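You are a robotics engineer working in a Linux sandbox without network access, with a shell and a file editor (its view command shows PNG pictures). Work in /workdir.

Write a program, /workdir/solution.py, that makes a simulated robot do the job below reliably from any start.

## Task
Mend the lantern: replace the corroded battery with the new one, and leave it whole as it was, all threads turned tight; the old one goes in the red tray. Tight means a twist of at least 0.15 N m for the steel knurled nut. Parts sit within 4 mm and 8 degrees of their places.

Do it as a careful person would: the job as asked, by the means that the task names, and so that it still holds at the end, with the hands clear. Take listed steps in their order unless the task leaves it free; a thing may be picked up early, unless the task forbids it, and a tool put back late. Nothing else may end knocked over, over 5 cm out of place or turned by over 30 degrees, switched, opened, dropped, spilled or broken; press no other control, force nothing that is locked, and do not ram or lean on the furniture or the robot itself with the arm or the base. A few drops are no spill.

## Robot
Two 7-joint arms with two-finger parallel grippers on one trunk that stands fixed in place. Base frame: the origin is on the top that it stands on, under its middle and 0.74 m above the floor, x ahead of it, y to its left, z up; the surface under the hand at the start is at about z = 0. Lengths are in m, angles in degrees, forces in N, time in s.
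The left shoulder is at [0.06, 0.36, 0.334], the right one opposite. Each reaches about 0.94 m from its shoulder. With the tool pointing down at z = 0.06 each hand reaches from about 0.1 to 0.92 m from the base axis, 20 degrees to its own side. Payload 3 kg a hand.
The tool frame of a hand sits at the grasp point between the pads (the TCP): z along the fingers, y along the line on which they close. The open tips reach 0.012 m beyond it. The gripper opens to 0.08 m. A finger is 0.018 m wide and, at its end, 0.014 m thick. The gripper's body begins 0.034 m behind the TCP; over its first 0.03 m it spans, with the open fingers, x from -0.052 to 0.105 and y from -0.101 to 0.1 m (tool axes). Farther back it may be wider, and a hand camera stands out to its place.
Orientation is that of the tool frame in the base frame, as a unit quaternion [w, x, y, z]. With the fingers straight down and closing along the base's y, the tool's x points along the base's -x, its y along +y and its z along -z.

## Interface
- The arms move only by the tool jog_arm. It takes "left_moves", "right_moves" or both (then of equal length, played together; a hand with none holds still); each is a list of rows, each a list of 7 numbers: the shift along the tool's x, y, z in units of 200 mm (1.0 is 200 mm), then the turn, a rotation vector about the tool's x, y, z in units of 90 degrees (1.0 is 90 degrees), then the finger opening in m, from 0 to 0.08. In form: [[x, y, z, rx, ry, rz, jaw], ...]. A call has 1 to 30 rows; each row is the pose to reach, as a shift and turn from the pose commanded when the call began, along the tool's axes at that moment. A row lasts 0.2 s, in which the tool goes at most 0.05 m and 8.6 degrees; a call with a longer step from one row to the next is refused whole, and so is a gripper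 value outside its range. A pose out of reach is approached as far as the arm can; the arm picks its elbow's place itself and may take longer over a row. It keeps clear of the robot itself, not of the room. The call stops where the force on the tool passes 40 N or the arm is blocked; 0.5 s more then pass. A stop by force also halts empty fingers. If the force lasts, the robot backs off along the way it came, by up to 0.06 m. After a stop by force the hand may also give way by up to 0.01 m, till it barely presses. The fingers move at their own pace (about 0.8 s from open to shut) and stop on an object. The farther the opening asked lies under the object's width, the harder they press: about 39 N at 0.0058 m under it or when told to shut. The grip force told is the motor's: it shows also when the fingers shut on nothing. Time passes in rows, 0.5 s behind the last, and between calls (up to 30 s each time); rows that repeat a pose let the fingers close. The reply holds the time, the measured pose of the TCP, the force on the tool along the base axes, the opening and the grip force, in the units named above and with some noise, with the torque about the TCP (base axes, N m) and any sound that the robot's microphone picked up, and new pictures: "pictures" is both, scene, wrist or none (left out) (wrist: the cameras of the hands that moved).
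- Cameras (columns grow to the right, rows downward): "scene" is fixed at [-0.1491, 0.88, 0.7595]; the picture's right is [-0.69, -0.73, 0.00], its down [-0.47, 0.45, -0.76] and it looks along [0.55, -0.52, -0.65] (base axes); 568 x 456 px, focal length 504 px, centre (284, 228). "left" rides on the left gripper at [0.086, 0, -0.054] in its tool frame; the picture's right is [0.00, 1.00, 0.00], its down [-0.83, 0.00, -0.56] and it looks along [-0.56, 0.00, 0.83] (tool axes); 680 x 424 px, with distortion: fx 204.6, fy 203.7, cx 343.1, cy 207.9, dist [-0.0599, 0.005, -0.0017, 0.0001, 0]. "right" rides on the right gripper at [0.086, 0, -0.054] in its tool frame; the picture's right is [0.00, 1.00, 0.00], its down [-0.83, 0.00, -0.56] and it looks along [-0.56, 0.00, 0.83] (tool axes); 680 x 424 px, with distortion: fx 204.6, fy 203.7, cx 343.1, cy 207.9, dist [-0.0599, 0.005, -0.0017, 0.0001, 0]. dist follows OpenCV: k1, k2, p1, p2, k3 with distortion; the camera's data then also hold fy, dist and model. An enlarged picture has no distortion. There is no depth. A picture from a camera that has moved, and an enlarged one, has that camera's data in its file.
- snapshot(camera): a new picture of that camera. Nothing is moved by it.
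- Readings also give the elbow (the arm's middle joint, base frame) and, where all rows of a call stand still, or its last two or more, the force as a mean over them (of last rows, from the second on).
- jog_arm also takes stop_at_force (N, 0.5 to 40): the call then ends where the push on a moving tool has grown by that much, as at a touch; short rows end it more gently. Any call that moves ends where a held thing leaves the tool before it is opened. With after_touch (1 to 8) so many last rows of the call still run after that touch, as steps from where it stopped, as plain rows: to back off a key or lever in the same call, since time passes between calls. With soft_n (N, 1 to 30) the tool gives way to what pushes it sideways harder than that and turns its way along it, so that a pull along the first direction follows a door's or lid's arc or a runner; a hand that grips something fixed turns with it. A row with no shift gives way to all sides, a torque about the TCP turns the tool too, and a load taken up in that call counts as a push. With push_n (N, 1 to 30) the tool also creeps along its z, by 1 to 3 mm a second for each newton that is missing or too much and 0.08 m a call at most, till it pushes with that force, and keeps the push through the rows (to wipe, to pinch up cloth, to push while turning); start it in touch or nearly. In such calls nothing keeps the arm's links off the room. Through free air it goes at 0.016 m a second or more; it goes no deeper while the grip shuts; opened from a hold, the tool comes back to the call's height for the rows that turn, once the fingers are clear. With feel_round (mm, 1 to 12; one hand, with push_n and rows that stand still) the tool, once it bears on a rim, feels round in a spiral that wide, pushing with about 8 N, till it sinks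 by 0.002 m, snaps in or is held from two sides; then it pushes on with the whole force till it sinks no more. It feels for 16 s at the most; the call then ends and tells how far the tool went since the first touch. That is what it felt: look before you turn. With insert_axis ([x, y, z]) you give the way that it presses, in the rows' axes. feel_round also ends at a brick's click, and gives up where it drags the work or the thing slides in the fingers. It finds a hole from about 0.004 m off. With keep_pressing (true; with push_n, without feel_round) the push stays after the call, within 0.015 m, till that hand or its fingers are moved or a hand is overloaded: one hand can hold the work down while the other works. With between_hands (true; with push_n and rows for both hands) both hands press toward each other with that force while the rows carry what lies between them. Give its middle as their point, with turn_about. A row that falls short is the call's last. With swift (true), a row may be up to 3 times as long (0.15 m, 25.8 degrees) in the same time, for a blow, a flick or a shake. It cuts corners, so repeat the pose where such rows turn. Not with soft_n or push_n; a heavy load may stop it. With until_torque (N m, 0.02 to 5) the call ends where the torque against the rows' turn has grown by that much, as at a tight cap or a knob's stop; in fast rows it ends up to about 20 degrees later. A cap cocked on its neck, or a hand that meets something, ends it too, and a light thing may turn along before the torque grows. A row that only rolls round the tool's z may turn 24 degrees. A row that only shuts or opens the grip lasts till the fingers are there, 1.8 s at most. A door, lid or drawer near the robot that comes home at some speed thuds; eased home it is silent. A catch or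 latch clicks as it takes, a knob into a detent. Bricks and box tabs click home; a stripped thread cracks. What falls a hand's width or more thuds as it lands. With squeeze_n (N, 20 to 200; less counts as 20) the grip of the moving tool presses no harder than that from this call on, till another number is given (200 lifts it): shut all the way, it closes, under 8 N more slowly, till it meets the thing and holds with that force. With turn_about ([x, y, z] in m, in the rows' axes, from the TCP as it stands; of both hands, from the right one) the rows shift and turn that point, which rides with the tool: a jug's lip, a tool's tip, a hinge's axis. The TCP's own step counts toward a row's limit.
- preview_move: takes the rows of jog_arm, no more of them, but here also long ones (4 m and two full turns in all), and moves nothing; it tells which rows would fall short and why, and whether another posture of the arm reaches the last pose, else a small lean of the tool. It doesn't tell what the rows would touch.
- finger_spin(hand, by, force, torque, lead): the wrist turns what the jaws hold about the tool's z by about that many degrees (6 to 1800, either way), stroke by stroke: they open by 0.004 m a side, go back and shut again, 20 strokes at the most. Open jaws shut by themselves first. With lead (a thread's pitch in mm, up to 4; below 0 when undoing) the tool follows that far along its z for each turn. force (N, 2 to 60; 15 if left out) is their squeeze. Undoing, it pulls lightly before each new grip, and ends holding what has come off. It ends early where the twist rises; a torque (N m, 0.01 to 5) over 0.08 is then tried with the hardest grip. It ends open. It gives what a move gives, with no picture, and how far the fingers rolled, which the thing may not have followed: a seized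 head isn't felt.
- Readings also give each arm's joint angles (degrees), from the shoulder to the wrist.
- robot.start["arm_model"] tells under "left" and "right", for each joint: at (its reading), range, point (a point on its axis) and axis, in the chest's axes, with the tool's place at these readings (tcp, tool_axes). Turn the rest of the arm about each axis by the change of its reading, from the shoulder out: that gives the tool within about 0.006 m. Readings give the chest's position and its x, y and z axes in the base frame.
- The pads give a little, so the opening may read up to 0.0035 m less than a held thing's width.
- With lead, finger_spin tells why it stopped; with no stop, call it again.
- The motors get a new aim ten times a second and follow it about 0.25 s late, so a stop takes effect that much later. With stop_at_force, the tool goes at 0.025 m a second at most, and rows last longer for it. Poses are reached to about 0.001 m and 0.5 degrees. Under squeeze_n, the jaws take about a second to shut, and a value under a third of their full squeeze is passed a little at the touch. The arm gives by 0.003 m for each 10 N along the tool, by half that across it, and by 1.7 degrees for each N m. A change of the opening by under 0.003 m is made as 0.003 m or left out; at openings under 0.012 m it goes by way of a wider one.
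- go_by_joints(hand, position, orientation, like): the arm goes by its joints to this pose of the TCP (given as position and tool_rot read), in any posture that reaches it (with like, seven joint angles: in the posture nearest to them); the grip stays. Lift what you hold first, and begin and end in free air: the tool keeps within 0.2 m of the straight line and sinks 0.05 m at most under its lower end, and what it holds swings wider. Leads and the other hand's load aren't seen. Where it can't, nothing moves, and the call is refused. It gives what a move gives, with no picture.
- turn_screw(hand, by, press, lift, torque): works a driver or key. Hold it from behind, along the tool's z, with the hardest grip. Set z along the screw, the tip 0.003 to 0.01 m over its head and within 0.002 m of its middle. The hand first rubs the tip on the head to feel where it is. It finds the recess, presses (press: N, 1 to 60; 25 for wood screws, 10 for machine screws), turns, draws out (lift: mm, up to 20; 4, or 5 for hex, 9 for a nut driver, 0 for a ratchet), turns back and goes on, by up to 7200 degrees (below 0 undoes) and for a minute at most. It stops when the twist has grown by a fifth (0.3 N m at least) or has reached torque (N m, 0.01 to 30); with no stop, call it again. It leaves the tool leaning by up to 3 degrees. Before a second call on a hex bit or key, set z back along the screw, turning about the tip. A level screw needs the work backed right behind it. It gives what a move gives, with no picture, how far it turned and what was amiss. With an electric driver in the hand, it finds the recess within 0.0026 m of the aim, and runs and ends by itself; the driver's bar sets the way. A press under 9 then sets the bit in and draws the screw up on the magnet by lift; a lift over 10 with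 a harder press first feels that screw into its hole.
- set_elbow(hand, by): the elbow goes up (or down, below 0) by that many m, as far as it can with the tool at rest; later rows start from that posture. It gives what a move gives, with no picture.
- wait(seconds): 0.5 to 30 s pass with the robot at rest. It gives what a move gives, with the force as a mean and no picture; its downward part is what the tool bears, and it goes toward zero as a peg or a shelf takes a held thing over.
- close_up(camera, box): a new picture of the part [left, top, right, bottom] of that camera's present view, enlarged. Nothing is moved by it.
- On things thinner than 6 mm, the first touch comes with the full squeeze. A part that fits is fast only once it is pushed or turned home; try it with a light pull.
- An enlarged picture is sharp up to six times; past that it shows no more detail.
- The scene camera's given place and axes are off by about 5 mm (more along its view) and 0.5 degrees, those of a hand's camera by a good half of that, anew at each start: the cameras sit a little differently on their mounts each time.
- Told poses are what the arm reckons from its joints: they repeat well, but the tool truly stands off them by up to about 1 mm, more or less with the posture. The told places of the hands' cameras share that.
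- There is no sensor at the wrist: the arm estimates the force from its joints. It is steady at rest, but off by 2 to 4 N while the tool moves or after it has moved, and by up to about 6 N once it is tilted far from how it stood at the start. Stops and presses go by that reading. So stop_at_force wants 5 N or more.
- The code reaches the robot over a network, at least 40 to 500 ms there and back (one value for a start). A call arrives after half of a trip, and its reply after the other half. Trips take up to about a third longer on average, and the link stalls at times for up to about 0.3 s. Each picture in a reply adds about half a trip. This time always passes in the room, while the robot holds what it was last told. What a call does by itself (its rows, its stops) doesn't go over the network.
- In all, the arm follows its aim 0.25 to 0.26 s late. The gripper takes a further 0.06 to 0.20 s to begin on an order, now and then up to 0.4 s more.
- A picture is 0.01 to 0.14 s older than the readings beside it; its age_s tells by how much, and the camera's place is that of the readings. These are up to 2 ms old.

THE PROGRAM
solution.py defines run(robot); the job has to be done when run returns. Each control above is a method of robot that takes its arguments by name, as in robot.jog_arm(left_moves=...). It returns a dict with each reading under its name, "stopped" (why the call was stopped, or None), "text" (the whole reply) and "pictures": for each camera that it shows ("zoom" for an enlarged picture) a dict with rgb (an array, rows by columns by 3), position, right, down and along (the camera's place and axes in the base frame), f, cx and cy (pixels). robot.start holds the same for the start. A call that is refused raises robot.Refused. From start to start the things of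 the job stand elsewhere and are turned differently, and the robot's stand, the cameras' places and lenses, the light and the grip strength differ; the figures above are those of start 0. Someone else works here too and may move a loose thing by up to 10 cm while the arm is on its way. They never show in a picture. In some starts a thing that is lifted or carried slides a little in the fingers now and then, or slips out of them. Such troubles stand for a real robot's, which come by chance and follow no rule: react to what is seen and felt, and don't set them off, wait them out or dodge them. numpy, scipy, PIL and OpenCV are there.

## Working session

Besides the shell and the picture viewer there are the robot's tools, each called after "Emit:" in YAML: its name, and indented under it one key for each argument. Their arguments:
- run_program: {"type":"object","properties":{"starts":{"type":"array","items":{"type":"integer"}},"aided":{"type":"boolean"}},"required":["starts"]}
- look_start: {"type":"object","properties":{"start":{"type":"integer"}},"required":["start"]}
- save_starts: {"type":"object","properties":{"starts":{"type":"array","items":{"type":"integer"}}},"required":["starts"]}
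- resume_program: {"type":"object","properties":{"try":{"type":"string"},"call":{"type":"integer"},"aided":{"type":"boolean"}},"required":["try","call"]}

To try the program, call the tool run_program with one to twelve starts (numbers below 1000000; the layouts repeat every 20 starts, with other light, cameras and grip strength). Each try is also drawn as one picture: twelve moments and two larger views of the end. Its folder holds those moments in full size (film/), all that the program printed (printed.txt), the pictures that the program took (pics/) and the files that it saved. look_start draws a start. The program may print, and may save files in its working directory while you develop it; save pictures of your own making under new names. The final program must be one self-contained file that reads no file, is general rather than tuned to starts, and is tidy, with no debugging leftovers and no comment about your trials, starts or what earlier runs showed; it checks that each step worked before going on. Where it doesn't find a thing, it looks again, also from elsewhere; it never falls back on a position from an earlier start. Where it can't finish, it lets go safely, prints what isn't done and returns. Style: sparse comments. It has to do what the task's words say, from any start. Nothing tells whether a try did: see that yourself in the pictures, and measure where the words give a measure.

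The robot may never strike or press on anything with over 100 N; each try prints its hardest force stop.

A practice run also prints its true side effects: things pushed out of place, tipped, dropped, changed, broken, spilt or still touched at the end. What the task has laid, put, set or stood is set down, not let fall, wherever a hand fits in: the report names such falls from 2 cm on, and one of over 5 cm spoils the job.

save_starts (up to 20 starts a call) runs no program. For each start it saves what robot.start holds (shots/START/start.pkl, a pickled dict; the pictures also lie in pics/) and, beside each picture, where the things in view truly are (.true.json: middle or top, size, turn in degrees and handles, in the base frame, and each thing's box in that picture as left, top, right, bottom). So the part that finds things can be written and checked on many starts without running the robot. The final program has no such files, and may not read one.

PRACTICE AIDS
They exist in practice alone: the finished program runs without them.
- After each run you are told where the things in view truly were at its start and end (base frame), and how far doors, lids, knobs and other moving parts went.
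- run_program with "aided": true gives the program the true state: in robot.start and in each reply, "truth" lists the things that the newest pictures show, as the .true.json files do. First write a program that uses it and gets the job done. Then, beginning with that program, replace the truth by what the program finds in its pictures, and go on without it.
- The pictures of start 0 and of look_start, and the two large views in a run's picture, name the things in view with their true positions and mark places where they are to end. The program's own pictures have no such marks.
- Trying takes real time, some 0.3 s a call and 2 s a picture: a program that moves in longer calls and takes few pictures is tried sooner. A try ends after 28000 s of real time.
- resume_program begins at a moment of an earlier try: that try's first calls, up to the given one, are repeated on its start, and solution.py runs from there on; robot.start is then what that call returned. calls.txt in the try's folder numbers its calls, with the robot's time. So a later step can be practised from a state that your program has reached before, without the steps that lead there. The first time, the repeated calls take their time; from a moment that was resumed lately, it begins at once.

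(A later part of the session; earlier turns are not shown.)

```bash
cd /workdir && cat src/job.py
```

```text
class Job(Watcher):
    def __init__(self, robot):
        super().__init__(robot)
        self.held = self.grip = self.hold = self.sighted = self.goal = self.place = self.home = None
        self.tight = []

    def travel(self, goal):
        """Up, across and down to the goal, high enough to pass over everything."""
        self.arm.unwind(160)
        start, cloud = self.arm.aim, hand_points(self.arm.jaw)
        if self.held:
            cloud = np.vstack([cloud, self.hold.place(self.held.shape.cloud)])
        gap = self.room(self.held)

        def room(tool, sag=0.0):
            return gap(np.vstack([self.arm.underside(tool, self.arm.jaw), tool.place(cloud)]) - UP * sag)

        wanted = np.clip(min(room(start), room(goal)), 0.012, 0.025)
        lowest = start.p[2] if self.held else min(start.p[2], goal.p[2])
        if np.linalg.norm((goal.p - start.p)[:2]) > 0.04:
            lowest = max(lowest, 0.115 - (cloud @ goal.R[2]).min())
        for z in np.arange(lowest, max(lowest, 0.42) + 0.001, 0.01):
            way = [start.at_least(z), goal.at_least(z)]
            if min(room(tool, 0.015) for tool in self.arm.steps(way, 0.015, arc=True)) >= wanted:
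                break
        self.arm.go(*way, arc=True)
        if self.arm.go(goal, arc=True, stop_at_force=15):
            raise Trouble('the hand met something on its way')
        if self.held:
            self.held.pose = self.arm.tool @ self.hold

    def calibrate(self):
        views = []
        for yaw, z in ((-90, 0.25), (0, 0.21), (90, 0.25), (180, 0.22)):
            self.travel(self.body.pose @ Pose([0, 0, z], down(yaw)))
            views.append(self.picture((self.whole, self.body.pose)))
            if yaw == -90:
                self.fit_lantern(views[0])
        self.put_lantern(fit(self.whole, self.body.pose, views, calibrate=True)[0])

    def approach(self, part, grip):
        self.grip, self.arm.jaw, self.goal = grip, grip.opening, part.pose @ grip
        self.travel(self.goal.backed(HOVER))
        self.see(part)
        tool = part.pose @ grip
        if tool.apart(self.goal)[1] > 20:
            raise Trouble(f'the {part.name} stands turned')
        self.arm.go(tool.backed(HOVER - 0.015))
        if self.arm.go(tool, step=0.004, stop_at_force=7):
            raise Trouble(f'the hand met something at the {part.name}')

    def close_on(self, part):
        self.arm.grip(0.0)
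        if not self.holding():
            raise Trouble(f'no grip on the {part.name}')

    def holding(self):
        return self.arm.jaw == 0 and -0.005 < self.arm.width - self.grip.width < 0.003

    def take(self, part):
        self.close_on(part)
        off = (part.pose @ self.grip).local(self.arm.tool.p)
        self.held, self.hold = part, Pose(-off * [1, 0, 1]) @ self.grip.inverse()

    def sight(self, part):
        """Note how the part looks in the fingers, to tell later how far it slid."""
        view = self.picture((part.shape, part.pose))
        tool = view.told @ self.eye.inverse()
        doubt = np.kron(np.eye(2), tool.R) @ np.diag([0.003, 0.001, 0.003, 0.01, 0.02, 0.01])
        pose, share = fit(part.shape, tool @ self.hold, [view], doubt, self.things(part))
        if share < 0.55:
            self.open()
            self.lose(part)
        self.sighted = tool.inverse() @ pose

    def see_hold(self):
        """Correct the hold for a slide, and measure the lantern in the same picture."""
        part, pose = self.held, self.arm.tool @ self.hold
        view = self.picture((part.shape, pose), (BODY, self.body.pose))
        tool = view.told @ self.eye.inverse()
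        before = tool @ self.sighted
        now, share = best_fit(part.shape, [before.raised(-drop) for drop in (0, 0.004, 0.008, 0.012)], view, SLID,
                              self.things(part), 0.003)
        if share < 0.45:
            raise Trouble(f'the {part.name} has shifted in the fingers')
        slide = Pose((now.p - before.p) @ tool.R)
        self.hold, self.sighted = slide @ self.hold, slide @ self.sighted
        part.pose = tool @ self.hold
        self.fit_lantern(view)

    def lower(self, tool, force=6):
        """Down till the load bears; returns by how much the tool stays above its goal."""
        self.arm.go(*map(tool.raised, np.linspace(0.002, -0.008, 9)), step=0.0025, stop_at_force=force)
        return self.arm.tool.p[2] - tool.p[2]

    def open(self):
        self.held = None
        self.arm.grip(self.grip.opening)

    def let_go(self, part):
        self.open()
        self.arm.go(self.arm.aim.backed(HOVER), step=0.02)
        self.see(part)

    def carry_lantern(self, pose):
        """By its handle and just off the bench."""
        self.take(self.body)
        self.arm.go(self.arm.aim.raised(0.011), step=0.004)
        self.arm.go((pose @ self.grip).raised(0.011), step=0.012)
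        self.lower(pose @ self.grip)
        self.put_lantern(pose)
        self.let_go(self.body)

    def move_lantern(self, loose, aside=False):
        self.approach(self.body, self.lantern_grip(self.body.pose))
        self.watch()
        self.home = self.home or self.body.pose
        self.carry_lantern(self.lantern_place(self.grip, loose, aside))

    def bring_lantern(self, pose):
        self.approach(self.body, self.lantern_grip(self.body.pose, pose))
        self.carry_lantern(pose)

    def return_lantern(self, pose=None):
        """Where no one grip serves all the way, it is taken anew halfway."""
        pose = pose or self.home
        try:
            self.lantern_grip(self.body.pose, pose)
        except Trouble:
            self.bring_lantern(self.body.pose.nudged(self.body.pose.way_to(pose) / 2))
        self.bring_lantern(pose)

    def at_nut(self, nut, angle=0.0):
        return (standing(*nut.pose.p[:2], self.seat(nut).p[2], self.body.pose.yaw) @ nut.grip).turned(angle)

    def wind(self, nut, degrees):
        nut.slack = min(nut.slack + degrees, THREAD)
        nut.pose = standing(*nut.pose.p[:2], self.seat(nut).p[2], self.body.pose.yaw)

    def follow(self, nut, angles):
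        """See how far the lantern has turned about the nut; the angles are guesses."""
        pivot, before = Pose(nut.pose.p), self.body.pose
        self.fit_lantern(self.picture((BODY, before), (HANDLE, self.handle.pose)),
                         *[pivot.turned(angle) @ pivot.inverse() @ before for angle in angles])
        return wrap(self.body.pose.yaw - before.yaw)

    def spin_nut(self, nut, sign, strokes):
        """Quick strokes on a nut that runs free; a sign above 0 undoes."""
        self.arm.go(self.at_nut(nut, -sign * STROKE), jaw=nut.grip.opening)
        rows, swing = [], sign * np.linspace(-STROKE, STROKE, 5)
        for _ in range(strokes):
            for angle in swing:
                rows.append((self.at_nut(nut, angle), 0.0))
                self.wind(nut, sign * GAIN / len(swing))
            rows += [(self.at_nut(nut, angle), nut.grip.opening) for angle in swing[::-1]]
        self.arm.jog(rows)
        self.follow(nut, (0, 6 * sign))

    def wrench(self, nut, sign, steps):
        """A slow stroke that presses the lantern to the bench, whose friction then sets the twist.

        Returns whether the nut took the lantern along under that push.
        """
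        self.arm.go(self.at_nut(nut, -sign * STROKE), jaw=nut.grip.opening)
        self.close_on(nut)
        height, firm = self.arm.tool.p[2], False
        ease = 0.85 if nut.slack < -240 else 1.0  # weak fingers slip on the knurl under the full push
        self.arm.go(self.arm.aim.raised(-PUSH * ease), step=0.0015, pressing=True)
        self.follow(nut, (0,))
        for _ in range(steps):
            self.arm.go(self.arm.aim.turned(sign * 10), pressing=True)
            followed = self.follow(nut, (0, 5 * sign, 10 * sign))
            self.wind(nut, sign * 10 - followed)
            sunk = height - self.arm.tool.p[2] > 0.003
            firm = sign * followed > 5 and self.arm.load > 17 * ease and not sunk
            if sunk or sign * followed > 5:
                break
        self.arm.go(self.arm.aim.raised(PUSH * ease - 0.001), step=0.004, pressing=True)
        self.open()
        return firm

    def unscrew(self, nut):
        nut.pose = Pose(nut.pose.p, self.body.pose.R)
        self.approach(nut, nut.grip)
        if nut.slack < 30 and self.wrench(nut, 1, 4) and self.wrench(nut, 1, 4):
            raise Trouble('a nut is seized')
        while nut.slack < THREAD:
            self.spin_nut(nut, 1, 3)
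        for _ in range(8):
            self.arm.go(self.at_nut(nut, -6))
            self.take(nut)
            self.arm.go(self.at_nut(nut))
            if not self.arm.go(self.arm.aim.raised(0.006), step=0.001, stop_at_force=6):
                return
            self.open()
            self.wrench(nut, 1, 8)
        raise Trouble('a nut does not come off')

    def screw_on(self, nut):
        while nut.slack > GAIN:
            self.spin_nut(nut, -1, int(min(3, nut.slack // GAIN)))
        while nut.slack > -720:
            if self.wrench(nut, -1, 8):
                nut.slack = 0
                self.tight.append(nut)
                self.arm.go(self.at_nut(nut))
                return
        nut.slack = THREAD
        raise Trouble('a nut does not turn tight')

    def take_off(self, part, choose_place):
        if part in self.nuts:
            self.unscrew(part)
        else:
            self.approach(part, part.grip)
            self.take(part)
        self.watch()
        self.place = choose_place(part, self.grip)
        self.mounted.remove(part)
        self.arm.go(self.arm.aim.raised(CLEAR - (self.arm.aim @ self.hold).p[2]), step=0.006)
        self.set_down(*self.place)

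    def set_down(self, release, rest):
        part, self.goal = self.held, release @ self.hold.inverse()
        self.travel(self.goal.raised(0.04))
        if part is self.old and self.in_tray(part):
            self.see(self.tray)
        if not -0.007 < self.lower(self.goal) < 0.024:
            raise Trouble(f'the {part.name} does not reach the bench')
        part.pose = rest
        self.let_go(part)

    def park(self):
        with suppress(Trouble):
            self.place = self.free_place(self.held, self.grip)
        self.set_down(*self.place)

    def lift(self, part, grip):
        self.approach(part, grip)
        self.take(part)
        self.place = part.pose, part.pose
        if grip is part.grip:
            self.sight(part)
        self.arm.go(self.arm.aim.raised(0.02), step=0.006)

    def square_up(self, part, grip):
        self.approach(part, grip)
        self.tried.append(self.goal)
        self.arm.grip(0.0)
        self.open()
        self.arm.go(self.arm.aim.backed(HOVER), step=0.02)

    def set_right(self, part):
        """Turn the part or set it down anew, till it stands on the bench where the plain grip reaches it."""
        for _ in range(8):
            grip, place = self.next_grip(part)
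            if grip is part.grip:
                return
            if place:
                self.lift(part, grip)
                self.set_down(*place)
            else:
                self.square_up(part, grip)
            self.check(part)
        raise Trouble(f'the {part.name} does not come to stand')

    def pick_up(self, part):
        self.set_right(part)
        self.lift(part, part.grip)

    def shift(self, part):
        self.pick_up(part)
        self.park()

    def put_on(self, part):
        """Over the studs and down; where it catches on an edge, feel round for the way in."""
        def at(height, shift=np.zeros(3)):
            return self.seat(part).raised(height) @ Pose(shift) @ self.hold.inverse()

        clear = CLEAR - self.seat(part).p[2]
        self.travel(at(clear + 0.022) if part in self.nuts else at(clear) @ Pose([-0.045, 0, 0]))
        self.see_hold()
        self.arm.go(at(clear))
        left = self.lower(at(0))
        for k, shift in enumerate([np.zeros(3), *PROBES]):
            if left < 0.0025:
                break
            self.arm.go(self.arm.aim.raised(0.003))
            if k == 0:
                self.see_hold()
            self.arm.go(at(self.arm.aim.p[2] - at(0).p[2], shift))
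            left = self.lower(at(0, shift), 9)
        if abs(left) > 0.0035:
            raise Trouble(f'the {part.name} does not go home')
        part.pose = self.seat(part)
        self.mounted.append(part)

    def remove(self, part):
        if part in self.mounted:
            self.take_off(part, self.free_place)
        elif self.in_reach(part):
            self.set_right(part)
        for fallen in [nut for nut in self.nuts if nut not in self.mounted and nut.middle[2] > 0.05]:
            self.check(fallen)
            if self.in_reach(fallen):
                self.set_right(fallen)

    def discard(self, part):
        if part in self.mounted:
            self.take_off(part, self.tray_place)
        while not self.in_tray(part):
            self.pick_up(part)
            self.set_down(*self.tray_place(part, self.grip))

    def refit(self, part):
        if part in self.mounted and not self.seated(part):
            self.remove(part)
        if part not in self.mounted:
            self.pick_up(part)
            self.put_on(part)
            self.open()
        else:
            self.approach(part, part.grip)
        if part in self.nuts:
            self.screw_on(part)
        self.let_go(part)
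        if not self.seated(part):
            raise Trouble(f'the {part.name} is off its place')

    def fetch(self, nut):
        """Stand the lantern aside for as long as it takes to get a nut out from beside it."""
        self.check(nut)
        place = self.body.pose
        self.kept_free = [(self.whole, place)]
        self.persist(self.move_lantern, nut, True)
        with suppress(Trouble):
            self.persist(self.shift, nut)
        self.persist(self.return_lantern, place)

    def refit_nuts(self):
        """A nut that lies out of reach comes last: by then the other holds the handle on."""
        while loose := [nut for nut in self.nuts[::-1] if nut not in self.tight]:
            handy = [nut for nut in loose if nut in self.mounted or self.in_reach(nut)]
            if self.tight and not handy:
                self.fetch(loose[0])
            self.refit((handy or loose)[0])

    def free_hand(self):
        """Set down what the hand still holds, and leave the things."""
        part = self.held
        if part and part not in self.mounted:
            pose = self.arm.tool @ self.hold
            if part is self.body:
                self.put_lantern(standing(*pose.p[:2], 0, pose.yaw))
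            else:
                part.pose = pose
            if not self.holding():
                self.missing.append(part)
            elif part is self.body:
                self.lower(part.pose @ self.hold.inverse())
            else:
                return self.park()
        self.held = None
        self.arm.go(self.arm.tool, pressing=True)
        self.arm.grip(max(self.arm.jaw, min(self.arm.width + 0.008, 0.08)))
        with suppress(Trouble):
            self.arm.go(self.arm.aim.backed(0.04), step=0.01)

    def look_on_lantern(self, part):
        """A part may have fallen onto the studs, and may have knocked the lantern round."""
        for _ in range(2):
            self.arm.jaw, before = part.grip.opening, self.body.pose
            self.travel(self.seat(part).raised(HOVER).at_least(CLEAR - 0.05) @ part.grip)
            if self.see_on_studs(part):
                return self.mounted.append(part)
            self.examine(self.body, before)
            if np.all(before.apart(self.body.pose) < [0.002, 2]):
                return

    def recover(self):
        self.free_hand()
        while self.missing:
            part = self.missing[0]
            if part in self.mounted:
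                self.mounted.remove(part)
            if part not in (self.body, self.tray) and np.linalg.norm((part.pose.p - self.seat(part).p)[:2]) < 0.06:
                self.look_on_lantern(part)
            if part not in self.mounted:
                self.find(part)
            self.missing = [other for other in self.missing if other is not part]

    def persist(self, step, *args):
        for attempt in range(9, -1, -1):
            try:
                if attempt < 9:
                    self.recover()
                return step(*args)
            except (Trouble, self.robot.Refused) as trouble:
                self.tried += [self.goal] * bool(self.goal)
                self.goal = None
                if not attempt:
                    raise Trouble(trouble)

    def give_up(self):
        """Leave nothing in the hand: what finds no place goes down where it is."""
        with suppress(Trouble, self.robot.Refused):
            self.free_hand()
        with suppress(Trouble, self.robot.Refused):
            if self.held:
                self.lower(Pose(self.arm.aim.p * [1, 1, 0], self.arm.aim.R))
        with suppress(Trouble, self.robot.Refused):
            self.held = None
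            self.free_hand()
            self.rise()

    def steps(self):
        return [('clear the right arm away', self.clear_right_arm), ('find the things', self.survey),
                ('bring the lantern in reach', self.move_lantern, self.new), ('measure the lantern', self.calibrate),
                *[(f'take off the {part.name}', self.remove, part) for part in (*self.nuts, self.handle, self.hood, self.bridge)],
                ('put the corroded battery in the tray', self.discard, self.old),
                *[(f'fit the {part.name}', self.refit, part) for part in (self.new, self.bridge, self.hood, self.handle)],
                ('fit and tighten the nuts', self.refit_nuts), ('stand the lantern back', self.return_lantern), ('lift the hand clear', self.rise)]


def run(robot):
    job = Job(robot)
    steps = job.steps()
    try:
        while steps:
            job.persist(*steps[0][1:])
            del steps[0]
    except Trouble as trouble:
        print(f'Stopped: {trouble}. Not done:', '; '.join(step[0] for step in steps))
        job.give_up()
```

```bash
cd /workdir && cat src/plan.py src/bench.py
```

```text
def cramp(room):
    return np.where(room < 0.002, np.inf, 1000 * np.maximum(0.03 - room, 0) ** 2 + 5 * (room < 0.003))


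def cheapest(options, finish):
    """Options are (cost, ...), and finish gives (further cost, ...) for one; returns the least sum with what goes with it."""
    best = (np.inf,)
    for cost, *option in sorted(options, key=itemgetter(0)):
        if cost >= best[0]:
            break
        further, *result = finish(*option)
        best = min(best, (cost + further, *result), key=itemgetter(0))
    return best


def best_of(costs, poses):
    return (costs.min(), poses[costs.argmin()]) if len(costs) else (np.inf, None)


def chosen(best, complaint):
    if best[0] == np.inf:
        raise Trouble(complaint)
    return best[1] if len(best) == 2 else best[1:]


class Scene:
    """What is known of the things, and the choice of places and grips with room for the arm."""

    def __init__(self, arm):
        self.arm, self.bench = arm, None
        self.tried, self.kept_free, self.missing = [], [], []
        sides = [(0, 90), (90, 90), (0, 180)]
        self.body = Part('lantern', BODY)
        self.carrying = [Grip(UP * 0.162, down(90, pitch), 0.016, pitch / 5000 + (pitch < 25), 0.022) for pitch in range(15, 46, 5)]
        self.old, self.new = (
            Part(name, BATTERY, 360, (0, 0.005), Grip(UP * 0.0995, down(0), 0.047), sides[:2],
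                 [('x', 47, (0, 0, 50), (0, 15, 42)), ('y', 47, (0, 0, 50), (15, 0, 42))])
            for name in ('corroded battery', 'new battery'))
        self.bridge = Part('contact bridge', BRIDGE, 180, (0, 0.105), Grip(UP * 0.0145, down(0), 0.0194), sides,
                           [('y', 19.4, (0, 0, 6), (38, 0, 6)), ('z', 12, (0, 0, 6), (38, 4, 0))])
        self.hood = Part('hood', HOOD, 180, (0, 0.078), Grip(UP * 0.04, down(0), 0.058), sides,
                         [('y', 58, (0, 0, 23.5), (44, 0, 15)), ('z', 47, (0, 0, 23.5), (46, 22, 0))])
        self.handle = Part('handle', HANDLE, 180, (0, 0.125), Grip(UP * 0.038, down(90), 0.016),
                           [(0, 140), (58.5, 87), (-58.5, 87), (0, 180)],
                           [('x', 16, (0, 0, 37), (0, 30, 0)), ('y', 23.7, (0, 0, 3), (42, 0, 0))])
        self.nuts = [Part('nut', NUT, 20, (x * STUD / 1000, 0.131), Grip(UP * 0.016, down(0), 0.0215, play=0.0075),
                          [(0, 90), (0, 180)], [('y', 21.5, (0, 0, 7.5), (0, 0, 3.5)), ('z', 14, (0, 0, 7), (0, 0, 0))]) for x in (-1, 1)]
        self.tray = Part('red tray', TRAY, 90)
        self.mounted = [self.old, self.bridge, self.hood, self.handle, *self.nuts]
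        self.parts = [self.body, *self.mounted, self.new, self.tray]
        self.whole = joined(self.body, self.hood, self.handle, *self.nuts)

    def things(self, *without):
        return [(HOLLOW_TRAY if part is self.tray else part.shape, part.pose)
                for part in self.parts if part.pose and part not in without]

    def put_lantern(self, pose):
        for part in self.mounted:
            part.pose = pose @ (self.body.pose.inverse() @ part.pose if part.pose else part.seat)
        self.body.pose = pose

    def put(self, part, pose):
        if part is self.body:
            self.put_lantern(pose)
        else:
            part.pose = max(part.alike(pose), key=lambda alike: np.vdot(alike.R, (part.pose or pose).R))

    def lose(self, part, why='is not where it was'):
        self.missing.append(part)
        raise Trouble(f'the {part.name} {why}')

    def seat(self, part):
        return (self.body.pose @ part.seat).raised(part.proud)

    def seated(self, part):
        off = self.seat(part).inverse() @ part.pose
        return part in self.mounted and np.linalg.norm(off.p) < 0.0035 and off.R[2, 2] > 0.998

    def in_tray(self, part):
        return np.abs(self.tray.pose.local(part.middle)[:2]).max() < 0.045

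    def room(self, *without):
        return self.bench.room(self.things(*without))

    def handy(self, p):
        """Whether the arm works there without stretching low or coming close to the trunk."""
        away = p - self.arm.shoulder
        return (p[..., 1] > 0.08) & (heading(away) > -50) & (np.linalg.norm(away[..., :2], axis=-1) < 0.5)

    def effort(self, gap, tool, opening, spare=0.004):
        """The cost of bringing the tool there: cramped, unhandy, tried before, or out of reach."""
        way = (tool, tool.backed(HOVER))
        cost = cramp(np.min([gap(self.arm.underside(pose, opening)) for pose in way], 0))
        cost += ~self.handy(tool.p)
        for other in self.tried:
            cost += (np.linalg.norm(tool.p - other.p, axis=-1) < 0.03) & (np.sum(tool.R * other.R, (-1, -2)) > 2.9)
        return np.where(np.all([self.arm.reaches(pose, spare) for pose in way], 0) & (cost < 8), cost, np.inf)

    def spots(self, gap, places, yaws, cloud, tools):
        """The poses on the places that have room for a cloud of points and for the tool's poses with it, and their costs."""
        spots = every(places[gap(places[:, None]) > 0.01], [turn('z', yaw) for yaw in yaws])
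        spots = spots[np.all([self.arm.reaches(spots @ tool) for tool, _ in tools], 0)]
        costs = cramp(gap(spots.place(cloud)) - 0.004)
        for tool, opening in tools:
            spots, costs = spots[costs < np.inf], costs[costs < np.inf]
            costs = np.maximum(costs, self.effort(gap, spots @ tool, opening, 0.008))
        return spots[costs < np.inf], costs[costs < np.inf]

    def parking(self, part, hold, to_go=np.inf):
        """A cost, and the part's pose as it is let go and as it then lies: in the open, and nearer to its plain grip."""
        gap = self.bench.room([*self.things(part), (FILLING, self.tray.pose), *self.kept_free])
        places = self.bench.cells[::2, ::2]
        places = places[self.handy(places)]

        def lay(release, rest, takings):
            spots, costs = self.spots(gap, places, range(0, 360, 20), rest.place(part.shape.cloud), [(release @ hold, hold.opening)])
            costs += 3 * np.sum((spots.p - self.body.pose.p) ** 2, 1) - 0.003 * np.sum((spots @ release).R * part.pose.R, (1, 2))
            cost, *spot = cheapest(takings, lambda grip: best_of(
                costs + self.effort(gap, spots @ rest @ grip, grip.opening, 0.008), spots))
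            return cost - takings[0][0], [pose @ way for pose in spot for way in (release, rest)]

        nearer = [[taking for taking in takings if taking[0] < max(to_go, 1)] for takings in part.takings]
        return cheapest([(cost + takings[0][0], release, rest, takings) for rest, takings in zip(part.rests, nearer) if takings
                         for cost, release in part.releases(rest, hold)], lay)

    def free_place(self, part, hold):
        return chosen(self.parking(part, hold), f'no free place for the {part.name}')

    def in_reach(self, part):
        """The best ways to lay hold of a part: cost, pose, grip, and the index of a grip that lifts it.

        A nut is taken to stand as suits the grip. A skewed grip only turns the part.
        """
        gap, options = self.room(part), []
        for skew in (0, 15, -15, 30, -30):
            for pose in part.alike(part.pose) if part in self.nuts else [part.pose]:
                costs = part.taking(pose) + part.to_go + (REGRASP + abs(skew) / 30) * bool(skew)
                grips = part.grips.skewed(part.shape, pose, skew) if skew else part.grips
                usable = (costs < np.inf) & (grips.opening < 0.08)
                tools = pose @ grips[usable]
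                costs[usable] += self.effort(gap, tools, grips.opening[usable]) - np.sum(tools.R * self.arm.tool.R, (1, 2)) / 400
                if skew:
                    swung = (pose.place(part.shape.cloud) - tools.origin) @ turn('z', -skew) + tools.origin
                    costs[usable] += 2 * (gap(swung) < 0.002)
                options += [(costs[k], pose, grips[k], None if skew else k) for k in foremost(np.where(usable, costs, np.inf), grips, 8)]
            options = sorted(options, key=itemgetter(0))[:8]
            if options and options[0][0] < REGRASP:
                break
        return options

    def next_grip(self, part):
        """The grip that leads soonest to the plain one, and where it is to set the part down, if anywhere."""
        def finish(pose, grip, k):
            if k is None or k == 0 and part.stands:
                return 0.0, pose, grip if k is None else part.grip, None
            cost, *place = self.parking(part, grip, part.to_go[k])
            return max(cost + REGRASP - part.to_go[k], 0), pose, grip, *place
        cost, *best = cheapest(self.in_reach(part), finish)
        if cost == np.inf:
            self.lose(part, 'is out of reach')
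        part.pose, grip, place = best
        return grip, place

    def lantern_grip(self, *poses):
        gap = self.room(self.body, *self.mounted)
        return chosen(cheapest([(grip.cost, grip) for grip in self.carrying],
                               lambda grip: (max(self.effort(gap, pose @ grip, grip.opening) for pose in poses), grip)),
                      'no grip on the lantern is in reach')

    def lantern_place(self, hold, loose, aside):
        """A place with a free way there and room round a loose part; unless aside, the upright hand reaches all of the lantern."""
        gap, start = self.room(self.body, *self.mounted), self.body.pose
        tools = [(hold, hold.opening)]
        if not aside:
            tools += [(part.seat @ part.grip, part.grip.opening) for part in (self.old, self.handle)]
            tools += [(nut.seat @ nut.grip.turned(side * STROKE), nut.grip.opening) for nut in self.nuts for side in (-1, 1)]
        places = grid(start.p + [-0.08 if aside else 0.08, 0, 0], (0.14, 0.2), 0.01, 0.0).reshape(-1, 3)
        spots, costs = self.spots(gap, places, start.yaw + np.arange(-60, 61, 10), self.whole.cloud, tools)
        beside = np.linalg.norm((spots.place(BODY.cloud) - loose.middle)[..., :2], axis=-1).min(-1)
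        costs += np.linalg.norm(spots.p - start.p, axis=1) + 0.0005 * np.abs(wrap(heading(spots.R[..., 0]) - start.yaw))
        costs += 50 * np.maximum((0.25 if aside else 0.12) - beside, 0) ** 2

        def finish(pose):
            way = np.array([gap((tool @ hold.inverse()).place(self.whole.cloud))
                            for tool in self.arm.steps([start @ hold, pose @ hold], 0.015)]).clip(0.003)
            return np.mean(cramp(way)) + cramp(2 * way.min()) + 3 * (way.min() == 0.003), pose
        return chosen(cheapest([(costs[k], spots[k]) for k in costs.argsort()[:600]], finish), 'no free place for the lantern')

    def tray_place(self, part, hold):
        """The old battery's pose as it is let go in the tray, leaning no more than reach demands, and as it then stands."""
        gap = self.room(part)
        places = every(self.tray.pose.place(grid((0, 0), (0.02, 0.02), 0.01, 0.004).reshape(-1, 3)), [np.eye(3)])
        outward = turn('z', heading(self.tray.pose.p - self.arm.shoulder))[:, 1]

        def finish(lean, yaw):
            release = part.shape.lying(spin(outward * np.radians(lean)) @ turn('z', yaw))
            cost, place = best_of(self.effort(gap, places @ release @ hold, hold.opening, 0.008)
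                                  + np.linalg.norm(places.p - self.tray.pose.p, axis=1), places)
            return cost, place @ release, place @ standing(*release.p[:2], 0, yaw)
        return chosen(cheapest([(0.01 * lean + 0.0001 * abs(wrap(yaw - part.pose.yaw)), lean, yaw)
                                for lean, yaw in product(range(0, 17, 2), range(0, 360, 15))], finish),
                      'the tray is out of reach')


class Bench:
    """Heights of all that stands on the bench, carved from where the pictures show its bare top."""
    CELL, LEVEL, LEVELS, LOW = 0.005, 0.01, 28, 0.075

    def __init__(self, views, shoulder, chest, known):
        self.cells = grid(shoulder[:2] + [0.3, 0.0], (0.36, 0.55), self.CELL, 0.0)
        self.height = np.full(self.cells.shape[:2], self.LEVELS * self.LEVEL, np.float32)
        for z in np.arange(self.LEVELS)[::-1] * self.LEVEL:
            self.height[np.max([lookup(v.bare, v.project(self.cells + UP * z)) for v in views], 0) > 0.55] = z
        explained = np.max([self.cover(*thing) for thing in known], 0) > 0
        near = ndimage.binary_dilation(explained, iterations=14)
        explained[near] |= ~np.any([v.unhidden(self.cells[near], known) for v in views], 0)
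        self.height[ndimage.distance_transform_edt(~explained) < 4] = 0
        for column, radius, height in ((shoulder, 0.11, 0.01), (shoulder, 0.075, 0.28), (chest, 0.09, 0.08)):
            self.height[np.linalg.norm((self.cells - column)[..., :2], axis=2) < radius] = height

    def index(self, points):
        return tuple(np.clip((points[..., k] - self.cells[0, 0, k]) / self.CELL + 0.5, 0, size - 1).astype(np.int32)
                     for k, size in enumerate(self.height.shape))

    def cover(self, shape, pose):
        height = np.zeros_like(self.height)
        for _, points in shape.pieces:
            corners = pose.place(points / 1000)
            piece = np.zeros_like(height)
            outline = cv2.convexHull(np.stack(self.index(corners)[::-1], -1).astype(np.int32))
            cv2.fillConvexPoly(piece, outline, float(corners[:, 2].max()))
            height = np.maximum(height, piece)
        return height

    def odds(self, places, ledge, views):
        """How likely a part shows at each place, lying ledge above the top: that takes low clutter under it."""
        rays = np.linspace(places, [[view.camera().p] for view in views], 16)[3:-3]
        shown = np.all(self.height[self.index(rays)] < rays[..., 2], 0).mean(0)
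        clutter = ndimage.maximum_filter(self.height, 9 if ledge else 5)[self.index(places)]
        borne = (ledge <= clutter) & ((clutter < self.LOW) | (ledge == 0))
        return shown * borne / (1 + (np.maximum(clutter, places[:, 2]) > 0.015))

    def level_under(self, shape, pose):
        """Carving makes clutter seem higher than it is; a part that lies on it shows its true height."""
        underside, low = pose.place(shape.corners)[:, 2].min(), (0 < self.height) & (self.height < self.LOW)
        if underside > 0.008:
            under = ndimage.binary_dilation(self.cover(shape, pose) * low, iterations=12, mask=low)
            self.height[under] = np.minimum(self.height[under], underside)

    def room(self, things):
        """A function that tells how near a set of points comes to anything as high as they."""
        height = np.max([self.height, *[self.cover(*thing) for thing in things]], 0)
        layers = [(height <= max(z - 0.002, 0)).astype(np.uint8) for z in np.arange(0, 0.3, 0.0025)]
        gaps = (np.minimum([cv2.distanceTransform(layer, cv2.DIST_L2, 5) for layer in layers], 40) - 0.5) * self.CELL

        def gap(points):
            level, (i, j) = np.clip(points[..., 2] / 0.0025, 0, len(layers) - 1).astype(np.int32), self.index(points)
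            return gaps.take((level * gaps.shape[1] + i) * gaps.shape[2] + j).min(-1)
        return gap
```

```bash
cd /workdir && sed -n 1,40p runs/041_start198/trace.txt | cut -c1-200; echo ...; sed -n 1015,1080p runs/041_start198/trace.txt | cut -c1-200
```

```text
  #1 t4 jog0  [0.3948, 0.5526, 0.3851] yaw 0.0 tilt 0.0 f [-0.7, 0.3, -0.4] tz -0.02 w 0.08 q [-28 -31  -2]  
SURVEY t4
  #2 t6 jog6  [0.3393, 0.5797, 0.3301] yaw 30.1 tilt 25.0 f [0.1, -1.8, -0.2] tz 0.14 w 0.08 q [-36 -17  -1]  
  #3 snapshot 
      T orange lantern (0.246, 0.354, 0.074, -71.0, 0)
      T new battery (0.276, 0.231, 0.053, -122.0, 0)
      T lantern hood (0.268, 0.362, 0.101, -71.0, 0)
      T lantern handle (0.268, 0.362, 0.147, -71.0, 0)
      T steel knurled nut (0.254, 0.402, 0.138, -71.0, 0) (0.282, 0.321, 0.138, -71.0, 0)
      T red tray (0.302, 0.508, 0.015, -89.0, 0)
      T leaflet (0.604, 0.448, 0.133, -92.0, 0)
      T blue gauge carton (0.368, 0.82, 0.01, -86.0, 0)
  #4 t8 jog9  [0.3603, 0.3001, 0.3293] yaw -15.1 tilt 24.9 f [0.1, -0.2, 0.3] tz 0.23 w 0.08 q [-11 -28  21]  
  #5 snapshot 
      T red bolt carton (0.408, 0.284, 0.01, -98.0, 0)
  #6 t12 jog11  [0.3602, 0.06, 0.3298] yaw 50.1 tilt 0.4 f [0.7, 0.0, 0.0] tz 0.17 w 0.08 q [-12 -35  52]  
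  #7 snapshot 
      T long valve cover (0.398, 0.03, 0.007, -90.0, 0)
  #8 t18 jog30  [0.5404, 0.3999, 0.3291] yaw -175.1 tilt 0.3 f [1.9, -1.3, 0.8] tz 0.17 w 0.08 q [ -1 -11  -4]  
  #9 snapshot 
  #10 t22 jog11  [0.3608, 0.6895, 0.3293] yaw -100.1 tilt 0.3 f [0.4, 0.1, 0.3] tz 0.22 w 0.08 q [-28 -18 -18]  
  #11 snapshot 
    cands lantern half 0.2 1.0s [0.42 0.65 r0 [246 355  73]] [0.26 0.54 r0 [290 370  73]] [0.12 0.29 r0 [264 369  73]] [0.10 0.27 r0 [236 338  73]]
    fit OTHER survey [0.2682 0.3628 0.    ] yaw -71.2 tilt 0.0 moved [-0.1  0.1  0. ] 0.0 share 0.78 mount [ 1.1  0.1 -3.1 -2.5 -2.8  2.4]
    cands new battery half 0.2 0.4s [0.56 0.97 r0 [276 232  52]] [0.17 0.42 r0 [284 230  52]] [0.16 0.43 r0 [277 235  52]] [0.15 0.44 r0 [278 240  52]]
    cands red tray half 0.2 0.4s [0.45 0.53 r0 [304 507  15]] [0.39 0.46 r0 [304 507  15]] [0.21 0.32 r0 [318 508  15]] [0.19 0.27 r0 [302 517  15]]
MOVE_LANTERN new battery t22
  #12 t29 jog18  [0.2974, 0.3726, 0.2139] yaw 19.0 tilt 29.7 f [-1.3, 0.8, 0.0] tz 0.32 w 0.0379 q [-28 -28  22]  
  #13 t31 jog1 {'stop_at_force': 15} [0.296, 0.3723, 0.2138] yaw 18.7 tilt 30.2 f [-1.1, 0.5, 1.0] tz 0.24 w 0.0379 q [-28 -28  22]  
  #14 close_up [233, 121, 447, 254]
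    fit LIDDED fit_lantern [0.2688 0.3631 0.    ] yaw -71.0 tilt 0.0 moved [0.6 0.4 0. ] 0.2 share 0.97 
  #15 t32 jog1  [0.2899, 0.3705, 0.201] yaw 18.7 tilt 30.2 f [-1.6, -1.1, 0.2] tz 0.15 w 0.0379 q [-28 -27  22]  
  #16 t35 jog12 {'stop_at_force': 7} [0.2686, 0.363, 0.1619] yaw 18.7 tilt 30.2 f [-0.5, -0.4, 0.7] tz 0.16 w 0.0379 q [-28 -25  25]  
  #17 snapshot 
  #18 t37 jog2  [0.2689, 0.3633, 0.1619] yaw 19.3 tilt 30.2 f [0.6, 0.6, 0.1] tz 0.19 w 0.0154 q [-28 -25  25]  
  #19 t38 jog3  [0.2692, 0.3624, 0.1733] yaw 19.3 tilt 30.0 f [0.1, 0.0, -7.9] tz 0.13 w 0.0154 q [-27 -28  24]  
  #20 t41 jog12  [0.4091, 0.3832, 0.1728] yaw 9.3 tilt 29.7 f [-1.2, -0.5, -9.0] tz 0.22 w 0.0154 q [-30  -1  26]  
  #21 t44 jog12 {'stop_at_force': 6} [0.4089, 0.3835, 0.1623] yaw 8.9 tilt 30.0 f [0.3, -0.9, -9.0] tz 0.0 w 0.0154 q [-30   1  25] STOP stopped in row 8 (left hand): the force on the tool changed  
  #22 t45 jog2  [0.4089, 0.3834, 0.1624] yaw 8.8 tilt 30.0 f [-0.1, -1.6, 0.6] tz -0.02 w 0.0384 q [-30   1  25]  
  #23 t46 jog4  [0.4389, 0.3877, 0.2143] yaw 8.9 tilt 30.0 f [1.0, -0.3, 1.5] tz 0.33 w 0.0384 q [-30  -1  25]  
...
  #496 t1087 jog2  [0.4098, 0.4419, 0.1453] yaw -113.0 tilt 0.4 f [-1.5, 1.2, 28.1] tz 0.42 w 0.0211 q [-81 -31  78]  
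  #497 close_up [138, 133, 579, 408]
      T steel knurled nut (0.41, 0.443, 0.138, 97.0, 0)
    fit LIDDED fit_lantern [ 0.4064  0.4003 -0.    ] yaw -95.0 tilt 0.0 moved [0.1 0.2 0. ] -0.1 share 0.82 
  #498 t1088 jog2  [0.4097, 0.4418, 0.1453] yaw -123.4 tilt 0.4 f [-3.6, -1.1, 28.5] tz 0.37 w 0.0207 q [-80 -30  77]  
  #499 close_up [147, 129, 597, 410]
      T steel knurled nut (0.403, 0.357, 0.138, 50.0, 0)
      T corroded battery (0.324, 0.518, 0.057, -75.0, 0)
    fit LIDDED fit_lantern [ 0.4065  0.4003 -0.    ] yaw -94.7 tilt 0.0 moved [ 0.1 -0.   0. ] 0.3 share 0.79 
  #500 t1090 jog3  [0.4075, 0.4402, 0.1452] yaw -123.5 tilt 0.2 f [2.3, 0.2, 1.2] tz 0.2 w 0.0207 q [-79 -30  76]  
  #501 t1091 jog2  [0.4075, 0.4404, 0.1461] yaw -123.5 tilt 0.2 f [1.8, -1.4, 1.4] tz 0.17 w 0.0286 q [-79 -30  76]  
WRENCH nut t1091
  #502 t1094 jog9  [0.4099, 0.4429, 0.1469] yaw -54.8 tilt 0.2 f [0.5, -1.7, 2.0] tz 0.2 w 0.0286 q [-85 -42  82]  
  #503 t1095 jog2  [0.4098, 0.4428, 0.1469] yaw -54.9 tilt 0.1 f [-0.3, -2.6, 1.8] tz 0.22 w 0.021 q [-85 -42  82]  
  #504 t1097 jog7  [0.4101, 0.4432, 0.1454] yaw -55.0 tilt 0.3 f [-7.7, -6.2, 29.9] tz 0.19 w 0.021 q [-85 -42  83]  
  #505 close_up [51, 115, 524, 411]
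      T orange lantern (0.384, 0.402, 0.074, -95.0, 0)
      T new battery (0.407, 0.4, 0.058, -96.0, 0)
      T lantern hood (0.406, 0.4, 0.102, -96.0, 0)
      T lantern handle (0.406, 0.4, 0.147, -96.0, 0)
      T steel knurled nut (0.411, 0.443, 0.138, 96.0, 0) (0.403, 0.357, 0.138, 49.0, 0)
      T red tray (0.302, 0.509, 0.015, -89.0, 0)
    fit LIDDED fit_lantern [ 0.4064  0.4003 -0.    ] yaw -95.5 tilt 0.0 moved [-0.1  0.   0. ] -0.8 share 0.73 
  #506 t1098 jog2  [0.4111, 0.4429, 0.1452] yaw -64.6 tilt 0.2 f [-4.4, -3.9, 28.3] tz 0.34 w 0.0207 q [-85 -40  82]  
  #507 close_up [67, 127, 522, 410]
      T orange lantern (0.383, 0.403, 0.074, -96.0, 0)
      T new battery (0.406, 0.401, 0.058, -97.0, 0)
      T lantern hood (0.406, 0.401, 0.101, -97.0, 0)
      T lantern handle (0.406, 0.401, 0.147, -97.0, 0)
      T steel knurled nut (0.411, 0.443, 0.138, 95.0, 0) (0.401, 0.358, 0.138, 48.0, 0)
      T corroded battery (0.324, 0.52, 0.057, -75.0, 0)
      T red tray (0.302, 0.511, 0.015, -89.0, 0)
    fit LIDDED fit_lantern [ 0.4059  0.4009 -0.    ] yaw -96.6 tilt 0.0 moved [-0.6  0.6 -0. ] -1.2 share 0.75 
  #508 t1100 jog2  [0.4113, 0.4441, 0.1453] yaw -74.2 tilt 0.3 f [-3.6, -4.6, 28.5] tz 0.56 w 0.0206 q [-85 -39  82]  
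  #509 close_up [83, 132, 526, 409]
      T orange lantern (0.381, 0.406, 0.074, -99.0, 0)
      T new battery (0.405, 0.402, 0.058, -99.0, 0)
      T lantern hood (0.404, 0.403, 0.101, -100.0, 0)
      T lantern handle (0.404, 0.402, 0.147, -99.0, 0)
      T steel knurled nut (0.411, 0.445, 0.138, 92.0, 0) (0.397, 0.36, 0.138, 45.0, 0)
      T corroded battery (0.324, 0.524, 0.057, -74.0, 0)
      T red tray (0.302, 0.515, 0.015, -88.0, 0)
    fit LIDDED fit_lantern [ 0.404   0.4025 -0.    ] yaw -99.4 tilt 0.0 moved [-1.8  1.7 -0. ] -2.7 share 0.76 
  #510 t1101 jog2  [0.412, 0.4444, 0.1451] yaw -84.0 tilt 0.3 f [-2.5, -2.7, 27.5] tz 0.46 w 0.0208 q [-84 -36  81]  
  #511 close_up [96, 135, 534, 407]
      T orange lantern (0.38, 0.408, 0.074, -102.0, 0)
      T new battery (0.403, 0.403, 0.058, -102.0, 0)
      T lantern hood (0.403, 0.404, 0.101, -103.0, 0)
      T lantern handle (0.403, 0.404, 0.147, -102.0, 0)
      T steel knurled nut (0.412, 0.446, 0.138, 89.0, 0) (0.394, 0.361, 0.138, 42.0, 0)
      T corroded battery (0.324, 0.529, 0.057, -73.0, 0)
      T red tray (0.302, 0.519, 0.015, -87.0, 0)
    fit LIDDED fit_lantern [ 0.4027  0.4041 -0.    ] yaw -102.2 tilt 0.0 moved [-1.4  1.5  0. ] -2.8 share 0.80 
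  #512 t1103 jog2  [0.412, 0.4442, 0.1451] yaw -94.2 tilt 0.3 f [-3.5, -2.8, 26.6] tz 0.3 w 0.021 q [-84 -35  81]  
  #513 close_up [111, 137, 541, 405]
      T steel knurled nut (0.412, 0.446, 0.138, 88.0, 0)
    fit LIDDED fit_lantern [ 0.4027  0.404  -0.    ] yaw -102.3 tilt 0.0 moved [ 0.  -0.1  0. ] -0.1 share 0.78 
  #514 t1104 jog2  [0.4119, 0.4445, 0.1451] yaw -104.5 tilt 0.4 f [-3.4, -3.8, 27.6] tz 0.58 w 0.0207 q [-83 -33  80]  
  #515 close_up [128, 140, 550, 404]
      T steel knurled nut (0.394, 0.362, 0.138, 42.0, 0)
      T red tray (0.302, 0.52, 0.015, -87.0, 0)
    fit LIDDED fit_lantern [ 0.4028  0.4039 -0.    ] yaw -102.4 tilt 0.0 moved [ 0.2 -0.1  0. ] -0.1 share 0.85 
  #516 t1105 jog2  [0.4119, 0.4444, 0.1451] yaw -113.9 tilt 0.6 f [-4.6, -2.6, 29.7] tz 0.67 w 0.0208 q [-82 -31  79]  
  #517 close_up [133, 137, 568, 407]
      T orange lantern (0.381, 0.409, 0.074, -102.0, 0)
      T new battery (0.403, 0.404, 0.058, -103.0, 0)
```

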